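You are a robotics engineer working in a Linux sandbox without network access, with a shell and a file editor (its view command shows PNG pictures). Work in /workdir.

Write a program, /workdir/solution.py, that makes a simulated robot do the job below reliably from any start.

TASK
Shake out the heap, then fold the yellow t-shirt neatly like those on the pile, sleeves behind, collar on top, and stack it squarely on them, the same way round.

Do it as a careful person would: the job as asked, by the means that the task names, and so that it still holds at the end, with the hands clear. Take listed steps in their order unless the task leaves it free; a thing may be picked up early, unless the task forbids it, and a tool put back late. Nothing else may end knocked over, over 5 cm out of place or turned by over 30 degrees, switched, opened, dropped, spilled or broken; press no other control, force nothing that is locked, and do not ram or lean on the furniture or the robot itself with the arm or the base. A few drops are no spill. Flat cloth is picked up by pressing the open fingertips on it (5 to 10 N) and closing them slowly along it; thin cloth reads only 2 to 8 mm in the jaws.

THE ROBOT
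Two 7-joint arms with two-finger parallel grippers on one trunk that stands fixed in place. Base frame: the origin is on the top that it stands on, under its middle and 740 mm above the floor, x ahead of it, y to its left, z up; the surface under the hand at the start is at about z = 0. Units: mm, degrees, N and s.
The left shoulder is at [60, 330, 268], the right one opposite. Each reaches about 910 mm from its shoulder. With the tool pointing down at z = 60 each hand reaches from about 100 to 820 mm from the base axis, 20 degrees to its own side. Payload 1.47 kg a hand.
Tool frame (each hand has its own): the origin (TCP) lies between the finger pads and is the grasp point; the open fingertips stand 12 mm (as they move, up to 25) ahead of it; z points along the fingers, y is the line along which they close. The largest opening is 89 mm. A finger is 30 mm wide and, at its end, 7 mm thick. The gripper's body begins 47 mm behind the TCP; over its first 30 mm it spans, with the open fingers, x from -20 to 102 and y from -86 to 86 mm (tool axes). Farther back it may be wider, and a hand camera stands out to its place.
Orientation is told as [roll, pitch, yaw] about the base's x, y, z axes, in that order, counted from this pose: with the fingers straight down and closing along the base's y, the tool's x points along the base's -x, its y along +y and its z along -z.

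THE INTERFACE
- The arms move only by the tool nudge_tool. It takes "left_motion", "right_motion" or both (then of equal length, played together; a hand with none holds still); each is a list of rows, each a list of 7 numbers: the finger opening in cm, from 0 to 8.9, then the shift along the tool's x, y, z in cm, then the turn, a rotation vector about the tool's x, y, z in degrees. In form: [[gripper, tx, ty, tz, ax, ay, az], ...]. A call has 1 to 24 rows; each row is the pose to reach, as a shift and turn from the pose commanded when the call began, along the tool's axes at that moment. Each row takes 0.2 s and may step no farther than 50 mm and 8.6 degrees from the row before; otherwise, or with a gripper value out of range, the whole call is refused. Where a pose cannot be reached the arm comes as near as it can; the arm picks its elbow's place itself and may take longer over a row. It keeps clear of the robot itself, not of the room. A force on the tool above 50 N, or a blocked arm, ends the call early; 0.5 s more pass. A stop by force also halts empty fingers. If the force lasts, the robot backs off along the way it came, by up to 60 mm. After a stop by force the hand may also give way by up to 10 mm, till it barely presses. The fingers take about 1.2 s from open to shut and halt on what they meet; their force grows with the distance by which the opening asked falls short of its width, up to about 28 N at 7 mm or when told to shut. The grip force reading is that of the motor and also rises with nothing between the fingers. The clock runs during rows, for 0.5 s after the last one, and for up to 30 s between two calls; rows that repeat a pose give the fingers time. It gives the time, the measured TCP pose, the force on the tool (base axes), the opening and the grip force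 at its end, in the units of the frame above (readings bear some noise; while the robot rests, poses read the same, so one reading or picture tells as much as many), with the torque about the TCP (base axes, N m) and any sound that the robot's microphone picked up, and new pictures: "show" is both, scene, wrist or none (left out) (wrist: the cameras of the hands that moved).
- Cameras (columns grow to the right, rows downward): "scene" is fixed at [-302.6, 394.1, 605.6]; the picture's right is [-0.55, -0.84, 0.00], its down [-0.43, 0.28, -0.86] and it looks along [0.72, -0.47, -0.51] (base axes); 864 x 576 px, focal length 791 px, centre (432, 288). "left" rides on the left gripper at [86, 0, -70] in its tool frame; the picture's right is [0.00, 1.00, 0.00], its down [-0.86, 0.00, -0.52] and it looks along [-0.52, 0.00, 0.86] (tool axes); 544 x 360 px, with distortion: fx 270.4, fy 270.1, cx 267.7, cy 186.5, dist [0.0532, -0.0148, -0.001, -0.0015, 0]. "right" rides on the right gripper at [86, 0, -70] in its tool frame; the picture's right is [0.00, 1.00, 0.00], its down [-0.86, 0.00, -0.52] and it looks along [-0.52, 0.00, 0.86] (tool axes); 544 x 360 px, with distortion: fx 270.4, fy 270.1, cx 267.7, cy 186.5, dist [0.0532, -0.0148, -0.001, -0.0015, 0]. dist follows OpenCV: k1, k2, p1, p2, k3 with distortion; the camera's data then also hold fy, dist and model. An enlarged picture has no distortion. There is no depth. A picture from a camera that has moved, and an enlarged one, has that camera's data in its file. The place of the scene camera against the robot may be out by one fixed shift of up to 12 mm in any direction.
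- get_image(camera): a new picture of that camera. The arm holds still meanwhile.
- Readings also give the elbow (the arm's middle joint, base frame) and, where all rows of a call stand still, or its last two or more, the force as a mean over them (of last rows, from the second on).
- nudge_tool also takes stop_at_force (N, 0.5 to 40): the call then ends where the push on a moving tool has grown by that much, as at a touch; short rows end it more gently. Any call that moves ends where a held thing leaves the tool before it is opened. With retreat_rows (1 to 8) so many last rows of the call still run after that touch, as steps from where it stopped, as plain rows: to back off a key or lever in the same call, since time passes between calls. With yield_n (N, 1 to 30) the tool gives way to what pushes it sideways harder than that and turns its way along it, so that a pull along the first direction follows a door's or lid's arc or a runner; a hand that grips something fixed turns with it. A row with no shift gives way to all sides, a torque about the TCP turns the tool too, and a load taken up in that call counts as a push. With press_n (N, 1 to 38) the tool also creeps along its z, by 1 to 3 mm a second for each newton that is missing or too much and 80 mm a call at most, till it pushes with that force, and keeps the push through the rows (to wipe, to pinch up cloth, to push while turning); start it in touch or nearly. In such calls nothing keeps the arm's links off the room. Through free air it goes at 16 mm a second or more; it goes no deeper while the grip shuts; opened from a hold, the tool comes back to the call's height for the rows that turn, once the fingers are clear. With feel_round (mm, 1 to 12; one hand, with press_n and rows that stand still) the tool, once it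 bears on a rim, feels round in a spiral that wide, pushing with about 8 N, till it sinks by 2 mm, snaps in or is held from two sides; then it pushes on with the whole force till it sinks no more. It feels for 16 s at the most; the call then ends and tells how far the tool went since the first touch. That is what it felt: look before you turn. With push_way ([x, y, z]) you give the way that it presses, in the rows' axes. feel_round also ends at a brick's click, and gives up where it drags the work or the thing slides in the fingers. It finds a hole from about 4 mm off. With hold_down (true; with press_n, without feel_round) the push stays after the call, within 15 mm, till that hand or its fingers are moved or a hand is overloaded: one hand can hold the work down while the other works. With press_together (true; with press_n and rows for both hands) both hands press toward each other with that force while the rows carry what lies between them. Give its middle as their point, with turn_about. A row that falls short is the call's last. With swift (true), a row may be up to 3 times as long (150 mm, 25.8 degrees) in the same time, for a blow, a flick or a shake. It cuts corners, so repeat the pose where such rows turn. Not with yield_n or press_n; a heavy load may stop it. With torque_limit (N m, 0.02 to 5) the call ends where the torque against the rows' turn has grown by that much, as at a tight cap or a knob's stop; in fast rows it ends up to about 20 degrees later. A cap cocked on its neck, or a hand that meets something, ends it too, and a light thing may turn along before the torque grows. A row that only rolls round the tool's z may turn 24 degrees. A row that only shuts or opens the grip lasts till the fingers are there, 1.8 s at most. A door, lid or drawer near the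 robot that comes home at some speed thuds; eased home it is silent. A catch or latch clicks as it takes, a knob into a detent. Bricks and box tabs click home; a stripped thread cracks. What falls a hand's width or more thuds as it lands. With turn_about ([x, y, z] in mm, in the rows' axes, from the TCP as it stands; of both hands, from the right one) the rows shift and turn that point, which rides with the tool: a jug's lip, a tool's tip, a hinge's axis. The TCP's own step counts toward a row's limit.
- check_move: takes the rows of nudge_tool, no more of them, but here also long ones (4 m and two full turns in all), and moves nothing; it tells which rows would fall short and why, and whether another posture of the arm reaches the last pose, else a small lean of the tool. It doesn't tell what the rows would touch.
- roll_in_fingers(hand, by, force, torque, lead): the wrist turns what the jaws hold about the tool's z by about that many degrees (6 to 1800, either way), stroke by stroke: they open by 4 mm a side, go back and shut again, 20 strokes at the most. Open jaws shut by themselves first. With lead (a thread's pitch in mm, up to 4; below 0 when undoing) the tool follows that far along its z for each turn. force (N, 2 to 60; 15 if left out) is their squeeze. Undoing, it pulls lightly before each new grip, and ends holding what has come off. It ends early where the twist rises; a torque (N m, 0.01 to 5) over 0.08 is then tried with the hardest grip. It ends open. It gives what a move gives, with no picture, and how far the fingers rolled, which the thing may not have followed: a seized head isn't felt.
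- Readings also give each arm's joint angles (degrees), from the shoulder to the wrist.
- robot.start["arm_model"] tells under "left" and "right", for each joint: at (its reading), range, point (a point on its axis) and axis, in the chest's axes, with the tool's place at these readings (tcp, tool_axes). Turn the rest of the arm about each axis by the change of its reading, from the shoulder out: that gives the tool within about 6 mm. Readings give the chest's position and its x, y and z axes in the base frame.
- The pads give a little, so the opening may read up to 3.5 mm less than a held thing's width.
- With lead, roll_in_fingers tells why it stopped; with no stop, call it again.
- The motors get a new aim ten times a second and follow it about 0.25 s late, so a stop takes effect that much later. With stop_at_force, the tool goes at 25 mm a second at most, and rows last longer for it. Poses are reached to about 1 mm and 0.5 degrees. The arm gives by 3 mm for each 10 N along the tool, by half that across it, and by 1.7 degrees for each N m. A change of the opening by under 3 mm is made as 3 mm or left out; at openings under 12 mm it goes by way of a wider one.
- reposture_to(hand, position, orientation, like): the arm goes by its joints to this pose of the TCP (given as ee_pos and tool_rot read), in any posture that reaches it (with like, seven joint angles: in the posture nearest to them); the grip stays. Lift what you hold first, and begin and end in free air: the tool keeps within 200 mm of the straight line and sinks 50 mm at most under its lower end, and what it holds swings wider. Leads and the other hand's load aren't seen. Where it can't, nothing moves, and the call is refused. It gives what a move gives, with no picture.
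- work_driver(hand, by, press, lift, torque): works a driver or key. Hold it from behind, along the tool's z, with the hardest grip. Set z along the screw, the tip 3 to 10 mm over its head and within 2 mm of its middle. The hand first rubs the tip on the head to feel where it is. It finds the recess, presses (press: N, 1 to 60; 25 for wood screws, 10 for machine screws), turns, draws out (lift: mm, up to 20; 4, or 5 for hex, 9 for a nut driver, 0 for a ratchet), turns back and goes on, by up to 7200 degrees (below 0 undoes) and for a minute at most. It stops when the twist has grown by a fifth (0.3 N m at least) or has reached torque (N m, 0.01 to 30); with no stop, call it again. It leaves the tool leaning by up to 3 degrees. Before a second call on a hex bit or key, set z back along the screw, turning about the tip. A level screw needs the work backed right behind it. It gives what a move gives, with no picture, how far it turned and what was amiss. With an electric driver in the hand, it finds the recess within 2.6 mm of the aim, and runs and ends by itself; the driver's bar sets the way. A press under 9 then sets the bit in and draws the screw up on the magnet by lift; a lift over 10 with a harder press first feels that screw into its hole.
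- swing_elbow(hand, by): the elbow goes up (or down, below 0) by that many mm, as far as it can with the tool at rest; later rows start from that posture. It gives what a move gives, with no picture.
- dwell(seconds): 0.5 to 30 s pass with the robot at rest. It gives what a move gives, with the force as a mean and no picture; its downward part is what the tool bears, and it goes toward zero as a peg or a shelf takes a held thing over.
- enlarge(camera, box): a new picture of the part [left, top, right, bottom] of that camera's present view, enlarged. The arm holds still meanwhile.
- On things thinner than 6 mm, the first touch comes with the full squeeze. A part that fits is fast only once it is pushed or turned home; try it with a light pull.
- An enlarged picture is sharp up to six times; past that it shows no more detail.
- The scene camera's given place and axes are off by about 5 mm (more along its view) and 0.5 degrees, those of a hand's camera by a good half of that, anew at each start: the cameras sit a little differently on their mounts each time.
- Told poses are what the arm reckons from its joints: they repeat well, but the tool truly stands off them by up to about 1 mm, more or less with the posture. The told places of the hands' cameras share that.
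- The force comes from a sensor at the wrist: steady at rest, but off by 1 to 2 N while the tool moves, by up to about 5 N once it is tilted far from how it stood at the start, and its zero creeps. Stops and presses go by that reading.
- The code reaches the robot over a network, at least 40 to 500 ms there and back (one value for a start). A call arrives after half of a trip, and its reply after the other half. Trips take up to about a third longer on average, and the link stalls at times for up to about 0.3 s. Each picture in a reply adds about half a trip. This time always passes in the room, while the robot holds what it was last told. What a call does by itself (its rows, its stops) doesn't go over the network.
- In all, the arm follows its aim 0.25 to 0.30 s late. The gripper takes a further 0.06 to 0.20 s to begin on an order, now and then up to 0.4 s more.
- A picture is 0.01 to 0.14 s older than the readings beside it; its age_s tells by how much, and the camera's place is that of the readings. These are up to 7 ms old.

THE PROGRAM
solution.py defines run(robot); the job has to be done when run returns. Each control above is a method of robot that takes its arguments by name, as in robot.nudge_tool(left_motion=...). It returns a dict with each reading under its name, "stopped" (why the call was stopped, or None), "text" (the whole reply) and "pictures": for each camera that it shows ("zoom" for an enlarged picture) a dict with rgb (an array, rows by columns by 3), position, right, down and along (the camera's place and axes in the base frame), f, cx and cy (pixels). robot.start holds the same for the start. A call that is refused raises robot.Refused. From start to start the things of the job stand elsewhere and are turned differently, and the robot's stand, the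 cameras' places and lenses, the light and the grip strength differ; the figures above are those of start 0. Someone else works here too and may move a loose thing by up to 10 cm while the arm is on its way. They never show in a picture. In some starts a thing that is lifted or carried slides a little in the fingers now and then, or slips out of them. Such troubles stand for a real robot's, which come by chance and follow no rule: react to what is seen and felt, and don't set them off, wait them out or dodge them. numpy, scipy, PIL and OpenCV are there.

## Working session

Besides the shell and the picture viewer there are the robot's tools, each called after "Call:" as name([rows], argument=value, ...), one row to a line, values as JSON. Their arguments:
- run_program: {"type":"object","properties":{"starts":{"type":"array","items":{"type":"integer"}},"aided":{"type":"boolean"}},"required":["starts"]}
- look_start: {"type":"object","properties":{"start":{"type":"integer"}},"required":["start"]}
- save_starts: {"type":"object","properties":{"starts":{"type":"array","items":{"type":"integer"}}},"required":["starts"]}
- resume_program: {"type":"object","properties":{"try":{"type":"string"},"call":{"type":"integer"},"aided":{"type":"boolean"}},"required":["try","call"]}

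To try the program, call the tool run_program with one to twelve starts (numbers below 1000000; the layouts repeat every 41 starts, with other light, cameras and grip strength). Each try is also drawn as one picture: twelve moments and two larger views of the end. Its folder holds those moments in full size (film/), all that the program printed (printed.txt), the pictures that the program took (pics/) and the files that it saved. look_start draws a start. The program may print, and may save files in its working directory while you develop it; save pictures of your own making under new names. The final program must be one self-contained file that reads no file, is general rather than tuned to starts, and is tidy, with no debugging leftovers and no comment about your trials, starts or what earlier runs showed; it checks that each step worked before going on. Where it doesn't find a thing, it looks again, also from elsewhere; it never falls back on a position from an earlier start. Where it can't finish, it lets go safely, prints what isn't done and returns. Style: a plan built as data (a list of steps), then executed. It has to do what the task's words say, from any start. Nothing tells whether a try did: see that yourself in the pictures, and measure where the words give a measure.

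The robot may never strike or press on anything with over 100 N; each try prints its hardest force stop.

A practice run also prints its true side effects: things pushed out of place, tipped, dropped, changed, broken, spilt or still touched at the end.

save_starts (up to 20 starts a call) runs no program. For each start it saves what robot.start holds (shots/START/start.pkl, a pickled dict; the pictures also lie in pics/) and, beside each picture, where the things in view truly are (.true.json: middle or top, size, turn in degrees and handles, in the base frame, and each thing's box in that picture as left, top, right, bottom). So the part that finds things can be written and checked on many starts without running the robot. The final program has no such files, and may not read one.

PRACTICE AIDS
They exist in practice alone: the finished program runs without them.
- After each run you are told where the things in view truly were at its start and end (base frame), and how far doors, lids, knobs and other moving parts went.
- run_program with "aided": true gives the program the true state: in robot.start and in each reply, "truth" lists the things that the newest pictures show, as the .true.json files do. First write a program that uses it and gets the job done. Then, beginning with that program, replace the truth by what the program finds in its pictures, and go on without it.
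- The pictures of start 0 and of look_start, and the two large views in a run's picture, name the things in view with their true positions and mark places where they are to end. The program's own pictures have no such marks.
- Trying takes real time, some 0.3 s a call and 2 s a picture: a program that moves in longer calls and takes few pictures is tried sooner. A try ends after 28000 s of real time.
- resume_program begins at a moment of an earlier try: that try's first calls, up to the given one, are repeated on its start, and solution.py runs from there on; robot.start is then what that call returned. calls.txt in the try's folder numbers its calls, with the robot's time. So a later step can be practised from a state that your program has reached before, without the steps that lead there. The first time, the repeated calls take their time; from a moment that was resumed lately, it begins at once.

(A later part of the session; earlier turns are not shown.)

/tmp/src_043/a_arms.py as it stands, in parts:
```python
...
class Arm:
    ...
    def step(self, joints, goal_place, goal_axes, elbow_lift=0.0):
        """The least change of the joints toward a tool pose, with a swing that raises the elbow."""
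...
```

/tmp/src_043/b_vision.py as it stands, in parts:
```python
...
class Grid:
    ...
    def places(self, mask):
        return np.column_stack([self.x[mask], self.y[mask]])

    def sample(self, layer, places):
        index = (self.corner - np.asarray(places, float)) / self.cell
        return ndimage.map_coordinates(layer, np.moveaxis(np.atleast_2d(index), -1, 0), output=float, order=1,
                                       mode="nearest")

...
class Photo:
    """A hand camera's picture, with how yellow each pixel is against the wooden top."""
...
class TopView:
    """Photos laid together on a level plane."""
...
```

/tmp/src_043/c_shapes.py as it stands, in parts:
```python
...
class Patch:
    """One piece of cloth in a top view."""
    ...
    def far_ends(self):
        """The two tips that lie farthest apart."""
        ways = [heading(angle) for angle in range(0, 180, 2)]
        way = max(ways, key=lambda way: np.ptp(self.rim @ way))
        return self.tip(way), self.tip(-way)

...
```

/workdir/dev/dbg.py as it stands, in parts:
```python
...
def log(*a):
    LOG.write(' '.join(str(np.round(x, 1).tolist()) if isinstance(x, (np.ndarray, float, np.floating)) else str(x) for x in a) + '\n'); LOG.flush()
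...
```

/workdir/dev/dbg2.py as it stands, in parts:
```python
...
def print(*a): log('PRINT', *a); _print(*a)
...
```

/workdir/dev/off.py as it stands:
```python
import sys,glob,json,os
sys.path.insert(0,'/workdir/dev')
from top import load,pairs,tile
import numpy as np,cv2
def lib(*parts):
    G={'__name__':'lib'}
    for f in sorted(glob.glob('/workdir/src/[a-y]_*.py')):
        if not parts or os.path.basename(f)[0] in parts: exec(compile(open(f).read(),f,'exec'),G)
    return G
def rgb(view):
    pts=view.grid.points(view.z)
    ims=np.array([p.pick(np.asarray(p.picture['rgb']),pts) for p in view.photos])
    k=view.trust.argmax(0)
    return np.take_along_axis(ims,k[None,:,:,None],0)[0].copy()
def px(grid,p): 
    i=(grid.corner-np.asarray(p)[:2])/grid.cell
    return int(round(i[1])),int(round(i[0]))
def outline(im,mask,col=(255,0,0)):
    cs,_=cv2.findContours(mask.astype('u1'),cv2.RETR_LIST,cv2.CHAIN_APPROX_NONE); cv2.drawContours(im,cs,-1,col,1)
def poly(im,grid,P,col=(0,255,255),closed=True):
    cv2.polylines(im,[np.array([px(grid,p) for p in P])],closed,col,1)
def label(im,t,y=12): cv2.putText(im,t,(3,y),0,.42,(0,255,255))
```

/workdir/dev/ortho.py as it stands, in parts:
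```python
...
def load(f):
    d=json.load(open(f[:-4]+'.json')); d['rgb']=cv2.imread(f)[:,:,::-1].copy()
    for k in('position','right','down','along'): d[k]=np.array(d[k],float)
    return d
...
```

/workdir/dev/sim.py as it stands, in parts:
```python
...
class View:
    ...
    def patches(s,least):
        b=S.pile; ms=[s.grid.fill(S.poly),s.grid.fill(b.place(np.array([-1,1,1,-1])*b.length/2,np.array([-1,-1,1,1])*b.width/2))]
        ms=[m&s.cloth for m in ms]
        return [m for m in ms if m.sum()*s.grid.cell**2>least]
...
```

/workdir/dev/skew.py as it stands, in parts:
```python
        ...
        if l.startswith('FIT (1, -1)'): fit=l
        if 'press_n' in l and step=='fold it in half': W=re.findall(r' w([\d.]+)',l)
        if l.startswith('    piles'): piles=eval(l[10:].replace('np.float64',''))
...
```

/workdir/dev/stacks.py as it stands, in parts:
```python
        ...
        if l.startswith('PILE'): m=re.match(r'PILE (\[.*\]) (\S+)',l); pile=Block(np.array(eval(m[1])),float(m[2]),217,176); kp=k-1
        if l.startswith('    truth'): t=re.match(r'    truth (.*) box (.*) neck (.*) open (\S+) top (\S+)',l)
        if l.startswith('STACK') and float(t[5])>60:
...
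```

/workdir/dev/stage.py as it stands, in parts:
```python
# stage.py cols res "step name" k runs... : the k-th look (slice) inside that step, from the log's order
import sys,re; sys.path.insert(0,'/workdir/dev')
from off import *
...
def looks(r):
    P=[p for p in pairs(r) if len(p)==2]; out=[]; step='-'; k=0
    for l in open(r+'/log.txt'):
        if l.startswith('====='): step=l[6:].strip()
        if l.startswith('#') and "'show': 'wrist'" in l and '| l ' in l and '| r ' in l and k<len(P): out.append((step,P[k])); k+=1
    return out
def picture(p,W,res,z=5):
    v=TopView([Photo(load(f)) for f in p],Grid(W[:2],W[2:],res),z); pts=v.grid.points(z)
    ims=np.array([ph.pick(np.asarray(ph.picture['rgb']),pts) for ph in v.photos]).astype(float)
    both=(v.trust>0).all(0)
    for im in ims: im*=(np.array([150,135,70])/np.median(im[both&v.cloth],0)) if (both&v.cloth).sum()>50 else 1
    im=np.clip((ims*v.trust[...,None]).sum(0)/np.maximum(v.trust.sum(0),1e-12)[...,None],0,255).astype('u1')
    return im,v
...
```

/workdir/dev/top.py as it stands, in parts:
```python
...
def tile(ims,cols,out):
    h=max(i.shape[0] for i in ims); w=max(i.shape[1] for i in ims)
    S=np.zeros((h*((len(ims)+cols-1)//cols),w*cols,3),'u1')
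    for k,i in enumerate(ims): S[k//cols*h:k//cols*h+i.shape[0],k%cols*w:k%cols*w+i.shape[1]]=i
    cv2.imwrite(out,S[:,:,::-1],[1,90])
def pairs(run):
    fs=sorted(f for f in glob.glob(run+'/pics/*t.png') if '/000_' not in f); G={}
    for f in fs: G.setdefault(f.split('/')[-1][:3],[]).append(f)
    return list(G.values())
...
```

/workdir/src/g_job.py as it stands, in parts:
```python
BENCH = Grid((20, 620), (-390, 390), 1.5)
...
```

View /workdir/pics/a.jpg

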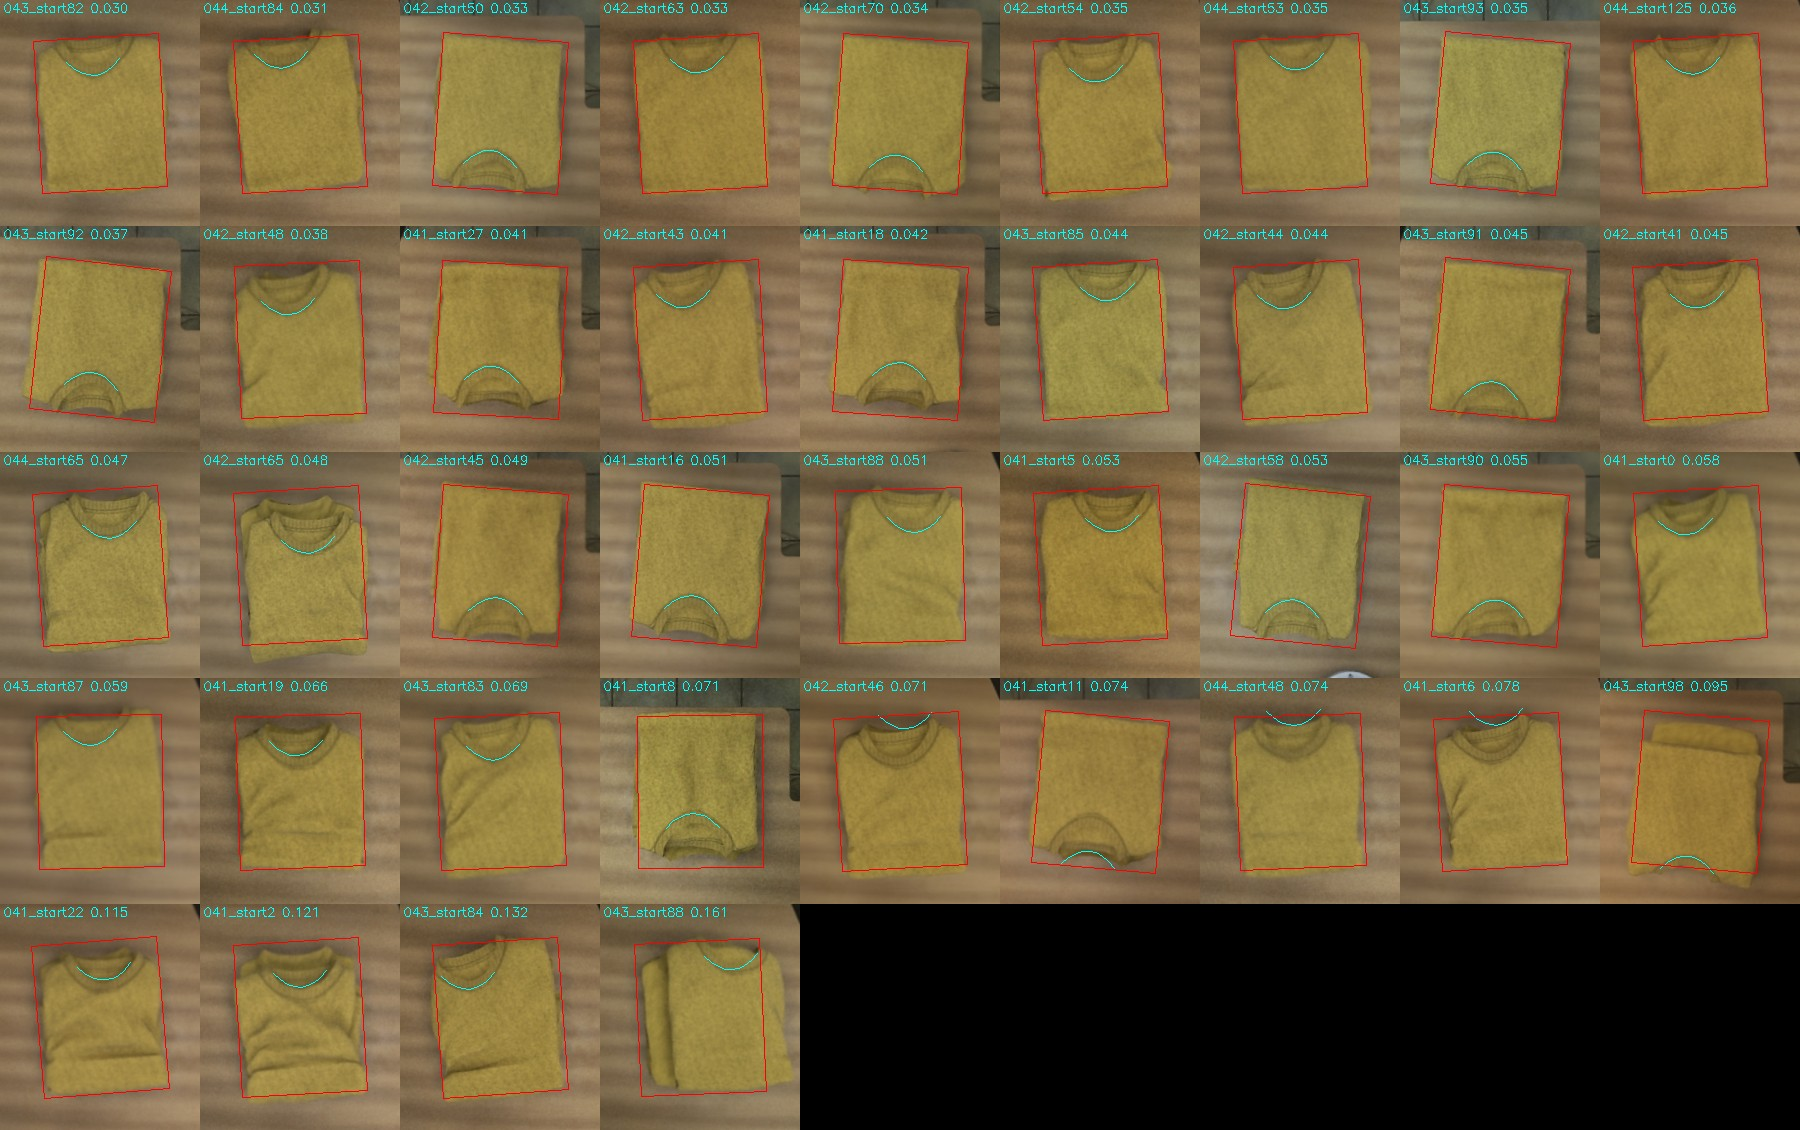

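```bash
cd /workdir && for s in 86 98; do echo "=== $s"; grep -E "=====|PRINT|FAULT|LOOK|HEM|why|LEFT|press_n" runs/043_start$s/log.txt | sed -E "s/^#[0-9]+ \[[^]]*\] nudge \{'press_n': 8\} /PRESS/; s/ F\[[^]]*\]//g; s/ e-?[0-9]+ j[-0-9,]+//g" | cut -c1-230; done; cat dev/faults.py
```

```text
=== 86
===== find the pile
===== shake out the heap
LOOK [225.3, 11.7] 26604
PRESS | l [310, 60, 27] [0, 0, -150] w5.1 | r [148, -44, 30] [0, 0, -150] w6.1
FAULT ('shake out', 1, 0.9, ['left', 'right'])
PRINT shake out the heap: injected slip
LOOK [302.2, -7.1] 35104
HEM [289.7, 167.6] [214.0, -89.0] 267.5
LEFT False ['shake out the heap', 'spread the shirt', 'turn it face down'] 9
===== shake out the heap
LOOK [302.8, -7.2] 35469
PRESS | l [324, 156, 27] [-1, 0, 85] w4.5 | r [298, -146, 32] [0, 0, 84] w10.4
LOOK [438.0, -23.1] 57656
HEM [458.9, 213.0] [377.5, -146.0] 368.1
PRINT shake out the heap: it has not come out right
LOOK [436.5, -22.7] 56923
LEFT True ['shake out the heap', 'spread the shirt', 'turn it face down'] 9
===== shake out the heap
LOOK [438.2, -22.6] 57712
PRESS | l [319, -27, 27] [0, 0, 132] w4.0 | r [477, -205, 35] [-1, 0, 132] w4.5
PRINT shake out the heap: the right hand did not reach its place
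LOOK [380.0, 1.9] 66211
LEFT True ['gather the shirt up', 'shake out the heap', 'spread the shirt'] 10
===== gather the shirt up
PRESS | r [372, -6, 31] [0, 0, 90] w4.5
LOOK [310.6, 34.4] 31216
===== shake out the heap
LOOK [310.9, 34.3] 31111
    why [(0, 'arms', 7, [35, 2, 0], [[369, 76, 222, 217, 0, 0, 0], [253, -30, 222, -143, 0, 0, 0]])]
PRESSSTOP stopped in row 8 (right hand): the held thing left the tool; the commanded pose is now the measured one | l [406, 46, 30] [0, 0, -174] w12.0 | r [219, 30, 34] [0, 1, -174] w20.0
LOOK [443.1, -15.5] 36461
HEM [434.8, 106.4] [335.8, -101.6] 230.4
PRINT shake out the heap: it has not come out right
LOOK [441.7, -15.5] 35957
LEFT True ['shake out the heap', 'spread the shirt', 'turn it face down'] 9
===== shake out the heap
LOOK [442.8, -15.3] 36236
PRINT shake out the heap: out of reach
LOOK [441.6, -15.5] 35885
LEFT True ['gather the shirt up', 'shake out the heap', 'spread the shirt'] 10
===== gather the shirt up
PRESS | r [438, -42, 33] [0, 0, 90] w8.3
LOOK [260.8, -13.0] 36594
===== shake out the heap
LOOK [260.8, -12.9] 36459
PRESS | l [341, 79, 31] [0, 0, -146] w8.3 | r [151, -53, 32] [0, 0, -146] w6.4
LOOK [443.0, 4.7] 38581
HEM [415.5, 136.8] [350.8, -67.5] 214.3
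PRINT shake out the heap: it has not come out right
LOOK [441.4, 4.9] 38234
LEFT True ['shake out the heap', 'spread the shirt', 'turn it face down'] 9
===== shake out the heap
LOOK [442.9, 5.0] 38709
PRINT shake out the heap: out of reach
LOOK [441.4, 4.8] 38329
LEFT True ['gather the shirt up', 'shake out the heap', 'spread the shirt'] 10
===== gather the shirt up
PRESS | r [430, -18, 33] [0, 0, 90] w9.6
LOOK [246.8, -4.8] 31241
===== shake out the heap
LOOK [246.7, -4.8] 31140
PRESS | l [314, 98, 29] [0, 0, -132] w9.6 | r [174, -67, 28] [0, 0, -132] w5.1
LOOK [422.3, -21.7] 48681
HEM [338.1, 58.3] [331.2, -153.2] 211.6
PRINT shake out the heap: it has not come out right
LOOK [421.2, -21.6] 48157
LEFT True ['shake out the heap', 'spread the shirt', 'turn it face down'] 9
===== shake out the heap
LOOK [422.2, -21.8] 48542
PRESS | l [340, 4, 30] [0, 0, 133] w4.5 | r [466, -143, 31] [0, 0, 133] w6.4
PRINT shake out the heap: the right hand did not reach its place
LOOK [371.3, 20.8] 82606
LEFT True ['gather the shirt up', 'shake out the heap', 'spread the shirt'] 10
PRINT Not done: gather the shirt up
PRINT Not done: shake out the heap
PRINT Not done: spread the shirt
PRINT Not done: turn it face down
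PRINT Not done: fold one side in
PRINT Not done: fold the other side in
PRINT Not done: fold it in half
PRINT Not done: push the pile near
PRINT Not done: stack the shirt
=== 98
===== find the pile
===== shake out the heap
LOOK [234.7, 3.6] 26102
PRESS | l [313, 56, 29] [0, 0, -150] w6.9 | r [153, -44, 28] [0, 0, -150] w5.9
LOOK [363.6, 23.3] 94624
HEM [215.4, 170.1] [225.2, -131.5] 301.7
===== spread the shirt
HEM [215.4, 170.1] [225.2, -131.5] 301.7
PRESS | l [249, 148, 26] [0, 0, 92] w3.6 | r [258, -106, 27] [0, 0, 92] w3.6
LOOK [291.9, -4.3] 134806
===== turn it face down
PRESS | l [379, 161, 29] [0, 0, 91] w7.9 | r [382, -176, 28] [-1, 0, 91] w6.9
LOOK [308.1, -22.7] 89217
PRESS | l [488, 83, 28] [0, 1, 179] w8.9 | r [144, 85, 28] [0, 0, 179] w7.9
LOOK [377.9, 1.5] 94581
HEM [248.4, 167.1] [222.9, -141.2] 309.3
HEM [248.4, 167.1] [222.9, -141.2] 309.3
PRESS | l [279, 141, 27] [0, 0, 86] w3.6 | r [256, -120, 27] [0, 0, -95] w4.3
LOOK [287.3, -0.2] 134973
===== fold one side in
PRESS | l [405, -174, 26] [0, 0, -179] w4.0 | r [112, -124, 29] [0, -16, -179] w3.3
LOOK [284.0, 39.1] 102103
===== fold the other side in
PRESS | l [362, 156, 27] [0, 0, 2] w7.6 | r [98, 132, 28] [0, 0, -178] w4.3
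LOOK [284.6, 3.0] 73125
===== fold it in half
PRESS | l [434, 76, 29] [0, 0, -88] w7.3 | r [427, -61, 29] [0, 0, 92] w4.3
LOOK [196.2, -0.7] 31540
===== push the pile near
===== stack the shirt
LOOK [196.7, -0.6] 31658
FAULT offset
    why [(1, 'right', 'fixed', 1, [6, 7, 23], [145, -293, 287, -275, 42, -5, 0], [31, -46, -21, 145, 4, 117, 117]), (1, 'right', 'rear', 1, [6, 13], [145, -293, 287, -275, 42, -5, 0], [31, -46, -21, 145, 4, 117, 117])]
PRINT stack the shirt: it has not come out right
LEFT False ['gather the shirt up', 'push the pile back', 'shake out the heap'] 11
===== gather the shirt up
PRESS | r [322, -243, 72] [1, 0, 90] w3.6
LOOK [307.3, 13.5] 38624
===== push the pile back
===== shake out the heap
LOOK [307.3, 13.6] 38606
PRESS | l [397, 106, 27] [0, 0, -131] w6.3 | r [240, -54, 34] [0, 0, -132] w10.6
LOOK [405.2, -26.0] 46876
HEM [257.4, -20.4] [276.2, -109.2] 90.7
PRINT shake out the heap: it has not come out right
LOOK [403.9, -26.5] 46307
HEM [258.0, -19.8] [276.4, -107.9] 89.9
LEFT False ['shake out the heap', 'spread the shirt', 'turn it face down'] 9
===== shake out the heap
LOOK [405.3, -26.3] 46829
PRESS | l [281, -36, 28] [0, 0, 154] w5.6 | r [487, -122, 36] [-1, 0, 154] w9.2
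LOOK [442.3, -12.8] 30348
HEM [314.2, -43.7] [319.9, -73.2] 30.1
PRINT shake out the heap: it has not come out right
LOOK [440.7, -13.0] 29986
LEFT True ['shake out the heap', 'spread the shirt', 'turn it face down'] 9
===== shake out the heap
LOOK [442.5, -12.7] 30380
PRESS | l [480, 121, 27] [1, 0, -132] w5.9 | r [337, -50, 28] [0, 1, -132] w5.9
LOOK [427.3, 5.3] 36398
HEM [318.9, 71.0] [318.7, -6.5] 77.6
PRINT shake out the heap: it has not come out right
LOOK [425.7, 5.1] 35928
LEFT True ['shake out the heap', 'spread the shirt', 'turn it face down'] 9
===== shake out the heap
LOOK [427.3, 4.9] 36270
PRESS | l [328, 31, 38] [0, 1, 134] w8.2 | r [479, -128, 29] [-1, 0, 134] w5.9
LOOK [394.9, 24.9] 54961
HEM [311.9, 149.0] [254.6, -31.1] 189.0
PRINT shake out the heap: it has not come out right
LOOK [394.2, 24.7] 54371
LEFT True ['shake out the heap', 'spread the shirt', 'turn it face down'] 9
===== shake out the heap
LOOK [395.3, 24.8] 54860
PRESS | l [463, 142, 33] [1, 0, -139] w8.2 | r [280, -18, 28] [0, 0, -139] w4.3
LOOK [390.2, 61.5] 69800
HEM [249.6, 240.2] [249.2, -30.3] 270.5
PRINT shake out the heap: it has not come out right
LOOK [388.9, 60.9] 69138
LEFT True ['shake out the heap', 'spread the shirt', 'turn it face down'] 9
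===== shake out the heap
LOOK [389.9, 61.7] 69930
PRESS | l [268, 75, 25] [0, 1, 136] w1.7 | r [484, -128, 29] [-1, 0, 136] w5.0
PRINT shake out the heap: the left hand holds nothing
LOOK [297.8, -32.6] 34173
LEFT True ['gather the shirt up', 'shake out the heap', 'spread the shirt'] 10
===== gather the shirt up
PRESS | r [297, -26, 32] [0, 0, 90] w8.2
LOOK [264.4, -7.0] 33995
===== shake out the heap
LOOK [264.1, -7.1] 33986
PRESS | l [256, 125, 31] [0, 0, 98] w8.9 | r [282, -103, 31] [0, 0, 98] w8.2
LOOK [421.3, -24.2] 44705
HEM [330.4, 35.7] [336.4, -109.3] 145.1
PRINT shake out the heap: it has not come out right
LOOK [420.2, -24.4] 44212
LEFT True ['shake out the heap', 'spread the shirt', 'turn it face down'] 9
===== shake out the heap
LOOK [421.3, -24.4] 44750
PRESS | l [343, -42, 27] [0, 1, 142] w5.0 | r [483, -149, 35] [0, 0, 142] w7.3
LOOK [408.8, 30.6] 47952
HEM [259.7, 106.3] [390.9, -129.2] 269.6
PRINT shake out the heap: it has not come out right
LOOK [407.4, 30.7] 47493
LEFT True ['shake out the heap', 'spread the shirt', 'turn it face down'] 9
PRINT Not done: shake out the heap
PRINT Not done: spread the shirt
PRINT Not done: turn it face down
PRINT Not done: fold one side in
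PRINT Not done: fold the other side in
PRINT Not done: fold it in half
PRINT Not done: push the pile near
PRINT Not done: stack the shirt
MOST_SETBACKS = 9
# (step, n-th move with all moving hands shut, share of it, hands that lose the cloth)
FAULTS = {82: ('shake out', 2, .5, ['left']), 86: ('shake out', 1, .9, ['left', 'right']), 83: ('spread', 3, .4, ['right']), 90: ('fold one', 1, .5, ['left']),
          84: ('fold the other', 1, .6, ['right']), 91: ('fold it in half', 1, .5, ['right']), 85: ('fold it in half', 1, .5, ['left']), 92: ('stack', 2, .9, ['left']),
          87: ('stack', 4, .2, ['left', 'right']), 93: ('turn', 1, .5, ['left']), 88: 'offset', 98: 'offset'}
FAULT = FAULTS.get(START); NOW = {'step': '', 'n': 0, 'done': False}
_att2 = attempt
def attempt(job, step):
    NOW.update(step=step.name, n=0); return _att2(job, step)
_move = Arms.move
def move(s, ways, step=45, turn=7.5, **k):
    if isinstance(FAULT, tuple) and not NOW['done'] and NOW['step'].startswith(FAULT[0]) and len(ways) == 2 and all(p.grip == 0 for w in ways.values() for p in w):
        NOW['n'] += 1
        if NOW['n'] == FAULT[1]:
            NOW['done'] = True; tracks = s.divide(ways, step, turn); n = max(1, int(len(tracks['left']) * FAULT[2]))
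            _move(s, {h: t[:n] for h, t in tracks.items()}, step + 1, turn + 1, **k); log('FAULT', FAULT)
            s.play({h: [s.pose[h].but(grip=40)] * 4 for h in FAULT[3]}); s.play({h: [s.pose[h].but(grip=0)] for h in FAULT[3]})
            raise Setback('injected slip')
    _move(s, ways, step, turn, **k)
Arms.move = move
_carry = Folder.carry
def carry(s, patch, packet, pile, top):
    if FAULT == 'offset' and not NOW['done']:
        NOW['done'] = True; log('FAULT offset'); pile = pile._replace(middle=pile.middle + ([-40, 0] if START == 98 else [10, -45]))
    _carry(s, patch, packet, pile, top)
Folder.carry = carry
```

```bash
cd /workdir && cat > dev/walk.py <<'EOF'
# walk.py cols runs... : the look before each shake or gather, with the pinches marked
import sys,re; sys.path.insert(0,'/workdir/dev')
from stage import *
ims=[]; W=(60,580,-300,300); res=float(os.environ.get('RES',2.3)); first=int(os.environ.get('SKIP',0))
for r in sys.argv[2:]:
    P=[p for p in pairs(r) if len(p)==2]; k=0; step=''; T=None; n=0; pend=False
    def shot(tag,pts=()):
        im,v=picture(P[k-1],W,res)
        for p in pts: cv2.circle(im,px(v.grid,p),4,(255,0,0),1)
        if T:
            for i,c in enumerate(eval(T[1])+[eval(T[3])]): cv2.putText(im,'HHSSN'[i],tuple(np.add(px(v.grid,c),(-3,4)).tolist()),0,.35,(0,0,255))
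        label(im,r.split('start')[-1]+' '+tag); ims.append(im)
    for l in open(r+'/log.txt'):
        if l.startswith('====='): step=l[6:].strip()
        if l.startswith('#') and "'show': 'wrist'" in l and '| l ' in l and '| r ' in l and k<len(P): k+=1
        if l.startswith('    truth'): T=re.match(r'    truth (.*) box (.*) neck (.*) open (\S+) top (\S+)',l)
        if 'press_n' in l and re.search('shake|gather|spread',step):
            n+=1
            if n>first: shot(step[:6]+' w'+','.join(re.findall(r' w([\d.]+)',l)),[eval(x)[:2] for x in re.findall(r'\| [lr] (\[[^]]*\])',l)])
tile(ims,int(sys.argv[1]),'/workdir/pics/a.jpg')
EOF
SKIP=1 python dev/walk.py 7 runs/043_start{98,86,88}
```

```text
(no output)
```

View /workdir/pics/a.jpg

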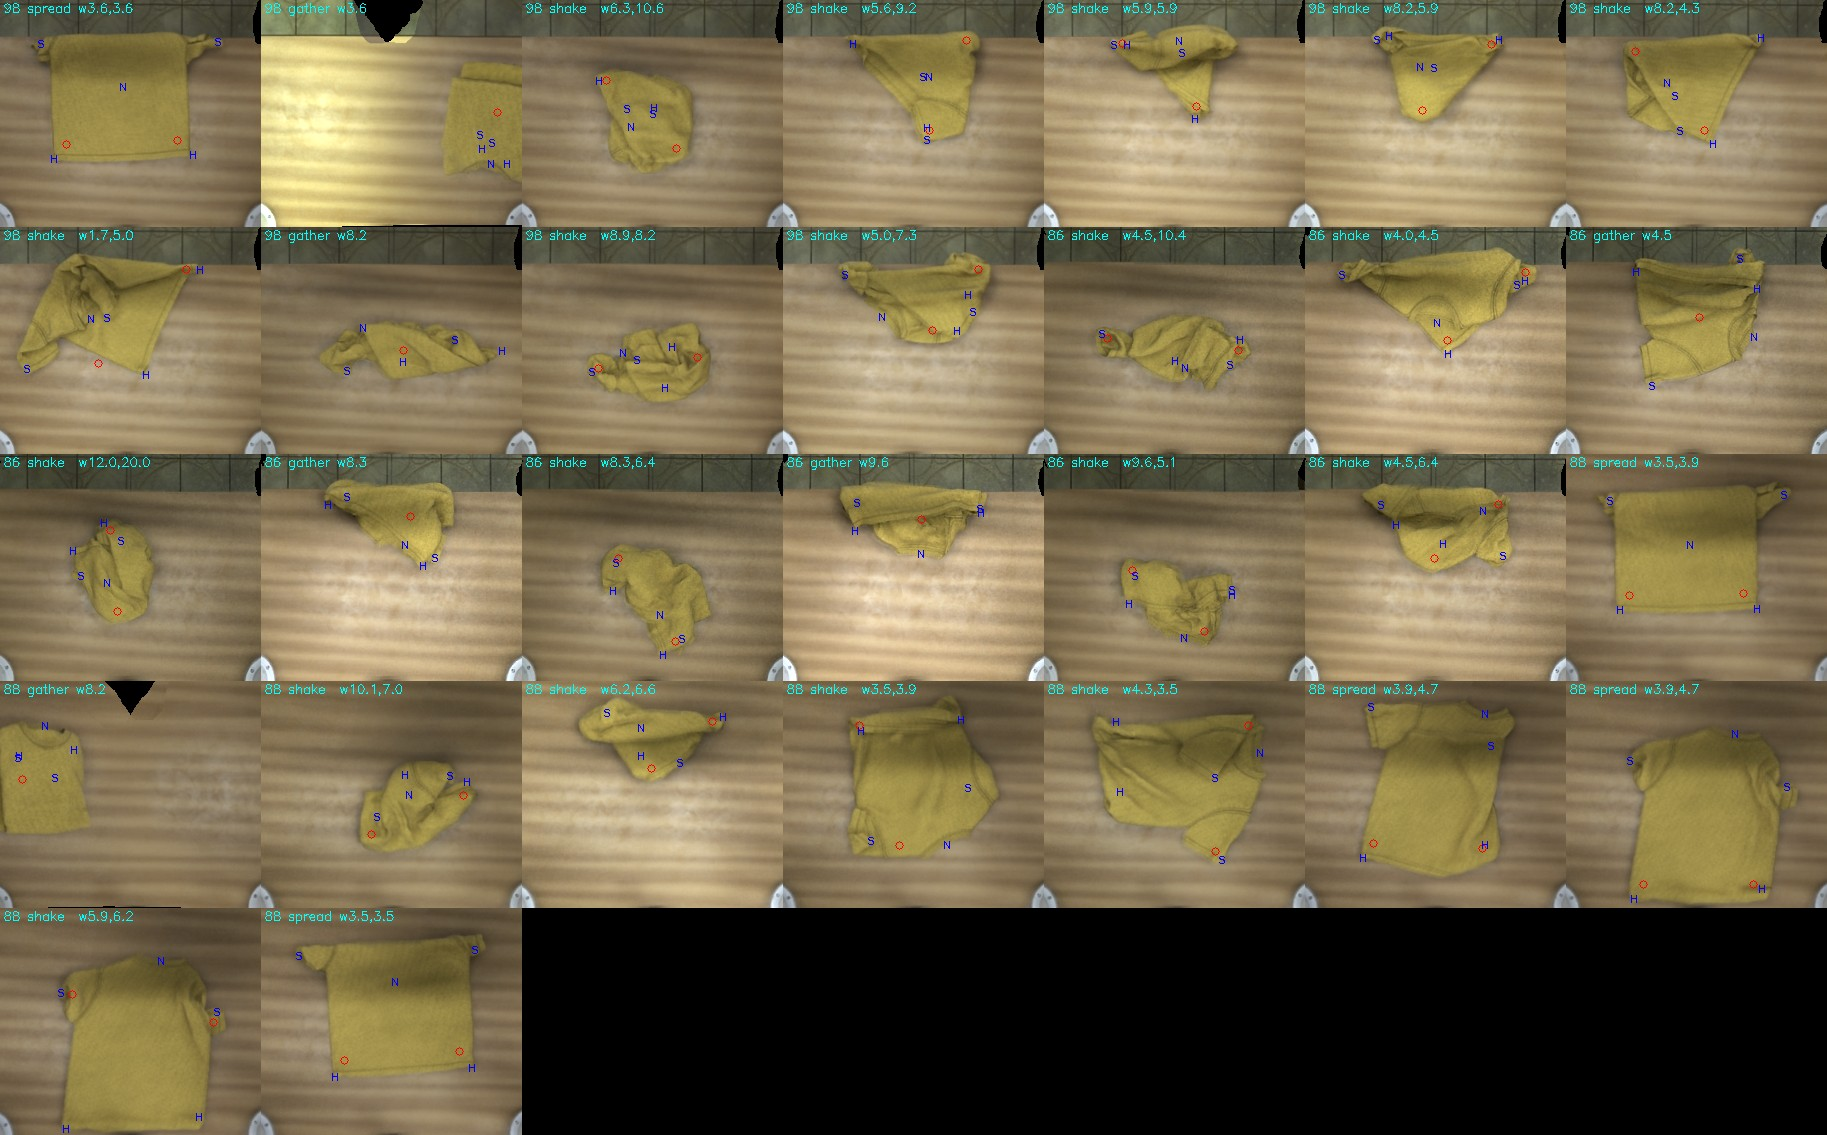

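```bash
cd /workdir && cat > dev/crumples.py <<'EOF'
# collects the looks at shirts that are not flat, with their true corners, into /tmp/crumples.pkl
import sys,re,pickle; sys.path.insert(0,'/workdir/dev')
from stage import *
out=[]
for r in sys.argv[1:]:
    if not os.path.exists(r+'/log.txt'): continue
    P=[p for p in pairs(r) if len(p)==2]; k=0; step=''; T=None; n=0; held=None; last=None
    for l in open(r+'/log.txt'):
        if l.startswith('====='): step=l[6:].strip()
        if l.startswith('#') and "'show': 'wrist'" in l and '| l ' in l and '| r ' in l and k<len(P): k+=1; held=last
        if l.startswith('#') and 'swift' not in l and '| l ' in l and '| r ' in l and 'nudge' in l: last=[eval(x)[:2] for x in re.findall(r'\| [lr] (\[[^]]*\])',l)]
        if l.startswith('    truth'): T=re.match(r'    truth (.*) box (.*) neck (.*) open (\S+) top (\S+)',l)
        if 'press_n' in l and re.search('shake|gather',step) and T:
            n+=1
            v=TopView([Photo(load(f)) for f in P[k-1]],BENCH,3); ms=v.patches(12000)
            m=min(ms,key=lambda m:abs(BENCH.places(m)[:,1].mean()))
            if 'gather' in step and abs(BENCH.places(m)[:,1].mean())>150: continue
            out.append(dict(run=r[5:],n=n,step=step,mask=np.packbits(m),shape=m.shape,pics=P[k-1],corners=np.array(eval(T[1]))[:,:2],pinch=[eval(x)[:2] for x in re.findall(r'\| [lr] (\[[^]]*\])',l)]))
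pickle.dump(out,open('/tmp/crumples.pkl','wb')); print(len(out),sum(o['n']>1 for o in out))
EOF
python dev/crumples.py runs/04[34]_*
cat > dev/corners.py <<'EOF'
import sys,re,pickle; sys.path.insert(0,'/workdir/dev')
from stage import *
from types import SimpleNamespace as NS
D=[o for o in pickle.load(open('/tmp/crumples.pkl','rb')) if o['n']>1]
def corners(p,R):
    share=p.grid.sample(ndimage.gaussian_filter(p.mask.astype(float),R/p.grid.cell),p.rim); out=[]
    for k in np.argsort(share):
        if share[k]<0.4 and share[k]<=share[np.linalg.norm(p.rim-p.rim[k],axis=1)<50].min(): out.append((share[k],p.rim[k]))
    return out
def name(o,t):
    d=np.linalg.norm(o['corners']-t,axis=1); k=np.flatnonzero(d<40); return ''.join(map(str,k)) or '-'
ims=[]
for o in D:
    p=Patch(NS(grid=BENCH),np.unpackbits(o['mask'])[:np.prod(o['shape'])].reshape(o['shape'])>0)
    C=corners(p,25)
    print(o['run'].ljust(12),o['n'],round(p.area/1000),'used',[name(o,t) for t in o['pinch']],'far',[name(o,t) for t in p.far_ends()],'sharp',[(name(o,t),round(s*100)) for s,t in C[:5]])
    im,v=picture(o['pics'],(60,580,-300,300),2.8)
    for i,c in enumerate(o['corners']): cv2.putText(im,'HHSS'[i],tuple(np.add(px(v.grid,c),(-3,4)).tolist()),0,.35,(0,0,255))
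    for i,(s,t) in enumerate(C[:3]): cv2.circle(im,px(v.grid,t),9-3*i,(255,0,0),1)
    label(im,o['run'][9:]+' %d'%o['n']); ims.append(im)
tile(ims,9,'/workdir/pics/a.jpg')
EOF
python dev/corners.py
```

```text
83 59
043_start82  2 24 used ['3', '1'] far ['3', '1'] sharp [('3', 26), ('1', 28), ('-', 37), ('0', 37), ('-', 37)]
043_start82  3 78 used ['2', '1'] far ['3', '1'] sharp [('3', 18), ('1', 22), ('2', 30), ('-', 36), ('-', 37)]
043_start82  4 122 used ['2', '-'] far ['2', '0'] sharp [('0', 28), ('2', 31), ('-', 35), ('-', 38), ('1', 40)]
043_start83  2 31 used ['0', '3'] far ['0', '3'] sharp [('0', 26), ('3', 34), ('2', 34), ('-', 36)]
043_start83  3 96 used ['2', '3'] far ['0', '-'] sharp [('3', 28), ('0', 28), ('1', 29), ('2', 33), ('-', 34)]
043_start84  2 85 used ['-', '1'] far ['-', '1'] sharp [('-', 31), ('-', 35), ('-', 36), ('-', 37), ('-', 39)]
043_start84  3 69 used ['2', '1'] far ['-', '1'] sharp [('-', 23), ('1', 26), ('0', 28), ('2', 30), ('-', 38)]
043_start84  4 128 used ['-', '-'] far ['2', '0'] sharp [('1', 30), ('0', 30), ('2', 31), ('-', 32), ('-', 35)]
043_start84  5 136 used ['2', '3'] far ['1', '3'] sharp [('1', 28), ('0', 29), ('3', 33), ('2', 34), ('-', 38)]
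043_start85  2 47 used ['-', '1'] far ['-', '-'] sharp [('-', 33), ('-', 34), ('-', 35), ('-', 35)]
043_start85  3 61 used ['2', '1'] far ['-', '1'] sharp [('0', 28), ('-', 29), ('2', 29), ('1', 30), ('-', 37)]
043_start85  4 121 used ['2', '3'] far ['2', '-'] sharp [('1', 26), ('2', 28), ('-', 30), ('-', 36), ('-', 36)]
043_start86  2 35 used ['2', '03'] far ['2', '0'] sharp [('-', 26), ('2', 30), ('-', 31)]
043_start86  3 58 used ['1', '03'] far ['2', '0'] sharp [('2', 26), ('1', 29), ('0', 30)]
043_start86  4 67 used ['-'] far ['2', '3'] sharp [('2', 28), ('1', 31), ('3', 32), ('-', 32), ('-', 37)]
043_start86  5 31 used ['03', '-'] far ['0', '-'] sharp [('1', 32), ('2', 32), ('0', 33), ('-', 39), ('-', 39)]
043_start86  6 36 used ['-'] far ['0', '-'] sharp [('0', 28), ('12', 32), ('-', 38), ('-', 38), ('-', 38)]
043_start86  7 36 used ['3', '2'] far ['3', '2'] sharp [('0', 29), ('1', 32), ('-', 33), ('-', 40)]
043_start86  8 39 used ['-'] far ['3', '12'] sharp [('2', 27), ('-', 32), ('0', 34), ('-', 35), ('-', 39)]
043_start86  9 31 used ['3', '-'] far ['3', '-'] sharp [('12', 29), ('-', 30), ('-', 33), ('0', 36)]
043_start86  10 49 used ['-', '-'] far ['-', '2'] sharp [('-', 26), ('-', 31), ('2', 33)]
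043_start87  3 28 used ['-', '1'] far ['-', '-'] sharp [('-', 32), ('-', 35), ('-', 38)]
043_start87  4 50 used ['1', '-'] far ['-', '-'] sharp [('-', 25), ('-', 31), ('-', 32), ('1', 34)]
043_start87  5 20 used ['3'] far ['1', '-'] sharp [('-', 32), ('-', 36), ('0', 38), ('-', 38)]
043_start87  6 30 used ['-', '0'] far ['-', '0'] sharp [('-', 28), ('-', 36), ('0', 38), ('-', 39)]
043_start87  7 64 used ['3', '0'] far ['-', '-'] sharp [('-', 26), ('3', 30), ('1', 33), ('-', 34), ('-', 39)]
043_start87  8 120 used ['-', '-'] far ['3', '1'] sharp [('1', 30), ('3', 35), ('-', 36), ('-', 37), ('-', 38)]
043_start87  9 120 used ['-', '-'] far ['3', '1'] sharp [('3', 27), ('0', 30), ('1', 31), ('2', 37), ('-', 37)]
043_start88  3 37 used ['-', '1'] far ['-', '1'] sharp [('1', 30), ('-', 34), ('2', 35), ('-', 36)]
043_start88  4 34 used ['0', '1'] far ['-', '1'] sharp [('1', 25), ('-', 33), ('3', 39), ('-', 40)]
043_start88  5 95 used ['0', '-'] far ['-', '-'] sharp [('-', 29), ('0', 31), ('-', 34), ('-', 38), ('-', 38)]
043_start88  6 95 used ['2', '-'] far ['-', '2'] sharp [('-', 25), ('2', 29), ('-', 35), ('-', 37), ('-', 39)]
043_start88  7 125 used ['2', '3'] far ['1', '-'] sharp [('1', 29), ('3', 33), ('0', 34), ('-', 36), ('2', 38)]
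043_start90  2 124 used ['-', '-'] far ['1', '-'] sharp [('1', 27), ('-', 28), ('-', 30), ('-', 33), ('-', 39)]
043_start90  3 73 used ['-', '-'] far ['2', '-'] sharp [('2', 25), ('-', 32), ('-', 33), ('-', 33), ('1', 38)]
043_start90  4 65 used ['2', '-'] far ['2', '-'] sharp [('-', 28), ('-', 29), ('-', 30), ('2', 32)]
043_start91  2 54 used ['-', '0'] far ['-', '-'] sharp [('-', 29), ('-', 30), ('-', 35), ('-', 35)]
043_start92  2 25 used ['03'] far ['-', '-'] sharp [('2', 29), ('-', 30), ('-', 30), ('-', 35), ('-', 38)]
043_start92  3 34 used ['1', '-'] far ['1', '-'] sharp [('-', 32), ('1', 33), ('2', 35), ('-', 39)]
043_start92  4 41 used ['2', '-'] far ['2', '-'] sharp [('2', 26), ('-', 28), ('1', 30)]
043_start92  5 63 used ['2', '1'] far ['2', '-'] sharp [('2', 22), ('-', 31), ('-', 36), ('1', 36)]
043_start92  6 105 used ['-', '1'] far ['2', '0'] sharp [('2', 26), ('0', 29), ('-', 34), ('1', 35)]
043_start92  7 81 used ['-', '2'] far ['-', '1'] sharp [('1', 19), ('2', 30), ('-', 33), ('-', 38)]
043_start93  2 27 used ['-', '-'] far ['-', '-'] sharp [('-', 31), ('-', 35), ('1', 39)]
043_start93  3 39 used ['3', '-'] far ['-', '0'] sharp [('0', 26), ('3', 29), ('-', 33), ('-', 33), ('-', 39)]
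043_start93  4 117 used ['3', '2'] far ['3', '2'] sharp [('2', 34), ('-', 34), ('-', 36), ('-', 36), ('-', 37)]
043_start98  3 39 used ['1', '-'] far ['1', '-'] sharp [('1', 27), ('-', 38), ('-', 38), ('-', 38), ('-', 38)]
043_start98  4 47 used ['02', '-'] far ['1', '-'] sharp [('1', 19), ('02', 30), ('-', 32), ('-', 35)]
043_start98  5 30 used ['02', '1'] far ['02', '-'] sharp [('02', 21), ('1', 29), ('-', 29), ('-', 40)]
043_start98  6 36 used ['-', '1'] far ['02', '1'] sharp [('1', 25), ('02', 25), ('-', 37)]
043_start98  7 55 used ['-', '0'] far ['-', '1'] sharp [('1', 26), ('0', 28), ('-', 35), ('-', 37)]
043_start98  8 70 used ['-', '0'] far ['2', '0'] sharp [('0', 18), ('2', 29), ('1', 29), ('-', 39)]
043_start98  9 35 used ['1'] far ['-', '0'] sharp [('0', 19), ('-', 29), ('2', 30), ('-', 37), ('-', 39)]
043_start98  10 34 used ['2', '-'] far ['2', '-'] sharp [('2', 31), ('-', 32), ('-', 36), ('-', 39), ('-', 40)]
043_start98  11 45 used ['-', '-'] far ['2', '-'] sharp [('2', 25), ('-', 36), ('-', 36), ('-', 40)]
044_start47  2 78 used ['0', '-'] far ['-', '-'] sharp [('-', 26), ('-', 28), ('-', 35), ('-', 36)]
044_start56  2 75 used ['0', '-'] far ['0', '-'] sharp [('-', 30), ('-', 33), ('-', 34), ('-', 35)]
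044_start60  2 77 used ['-', '1'] far ['-', '-'] sharp [('-', 29), ('-', 29), ('-', 34), ('-', 35)]
044_start61  2 81 used ['-', '-'] far ['-', '-'] sharp [('-', 30), ('-', 32), ('-', 33), ('-', 35)]
```

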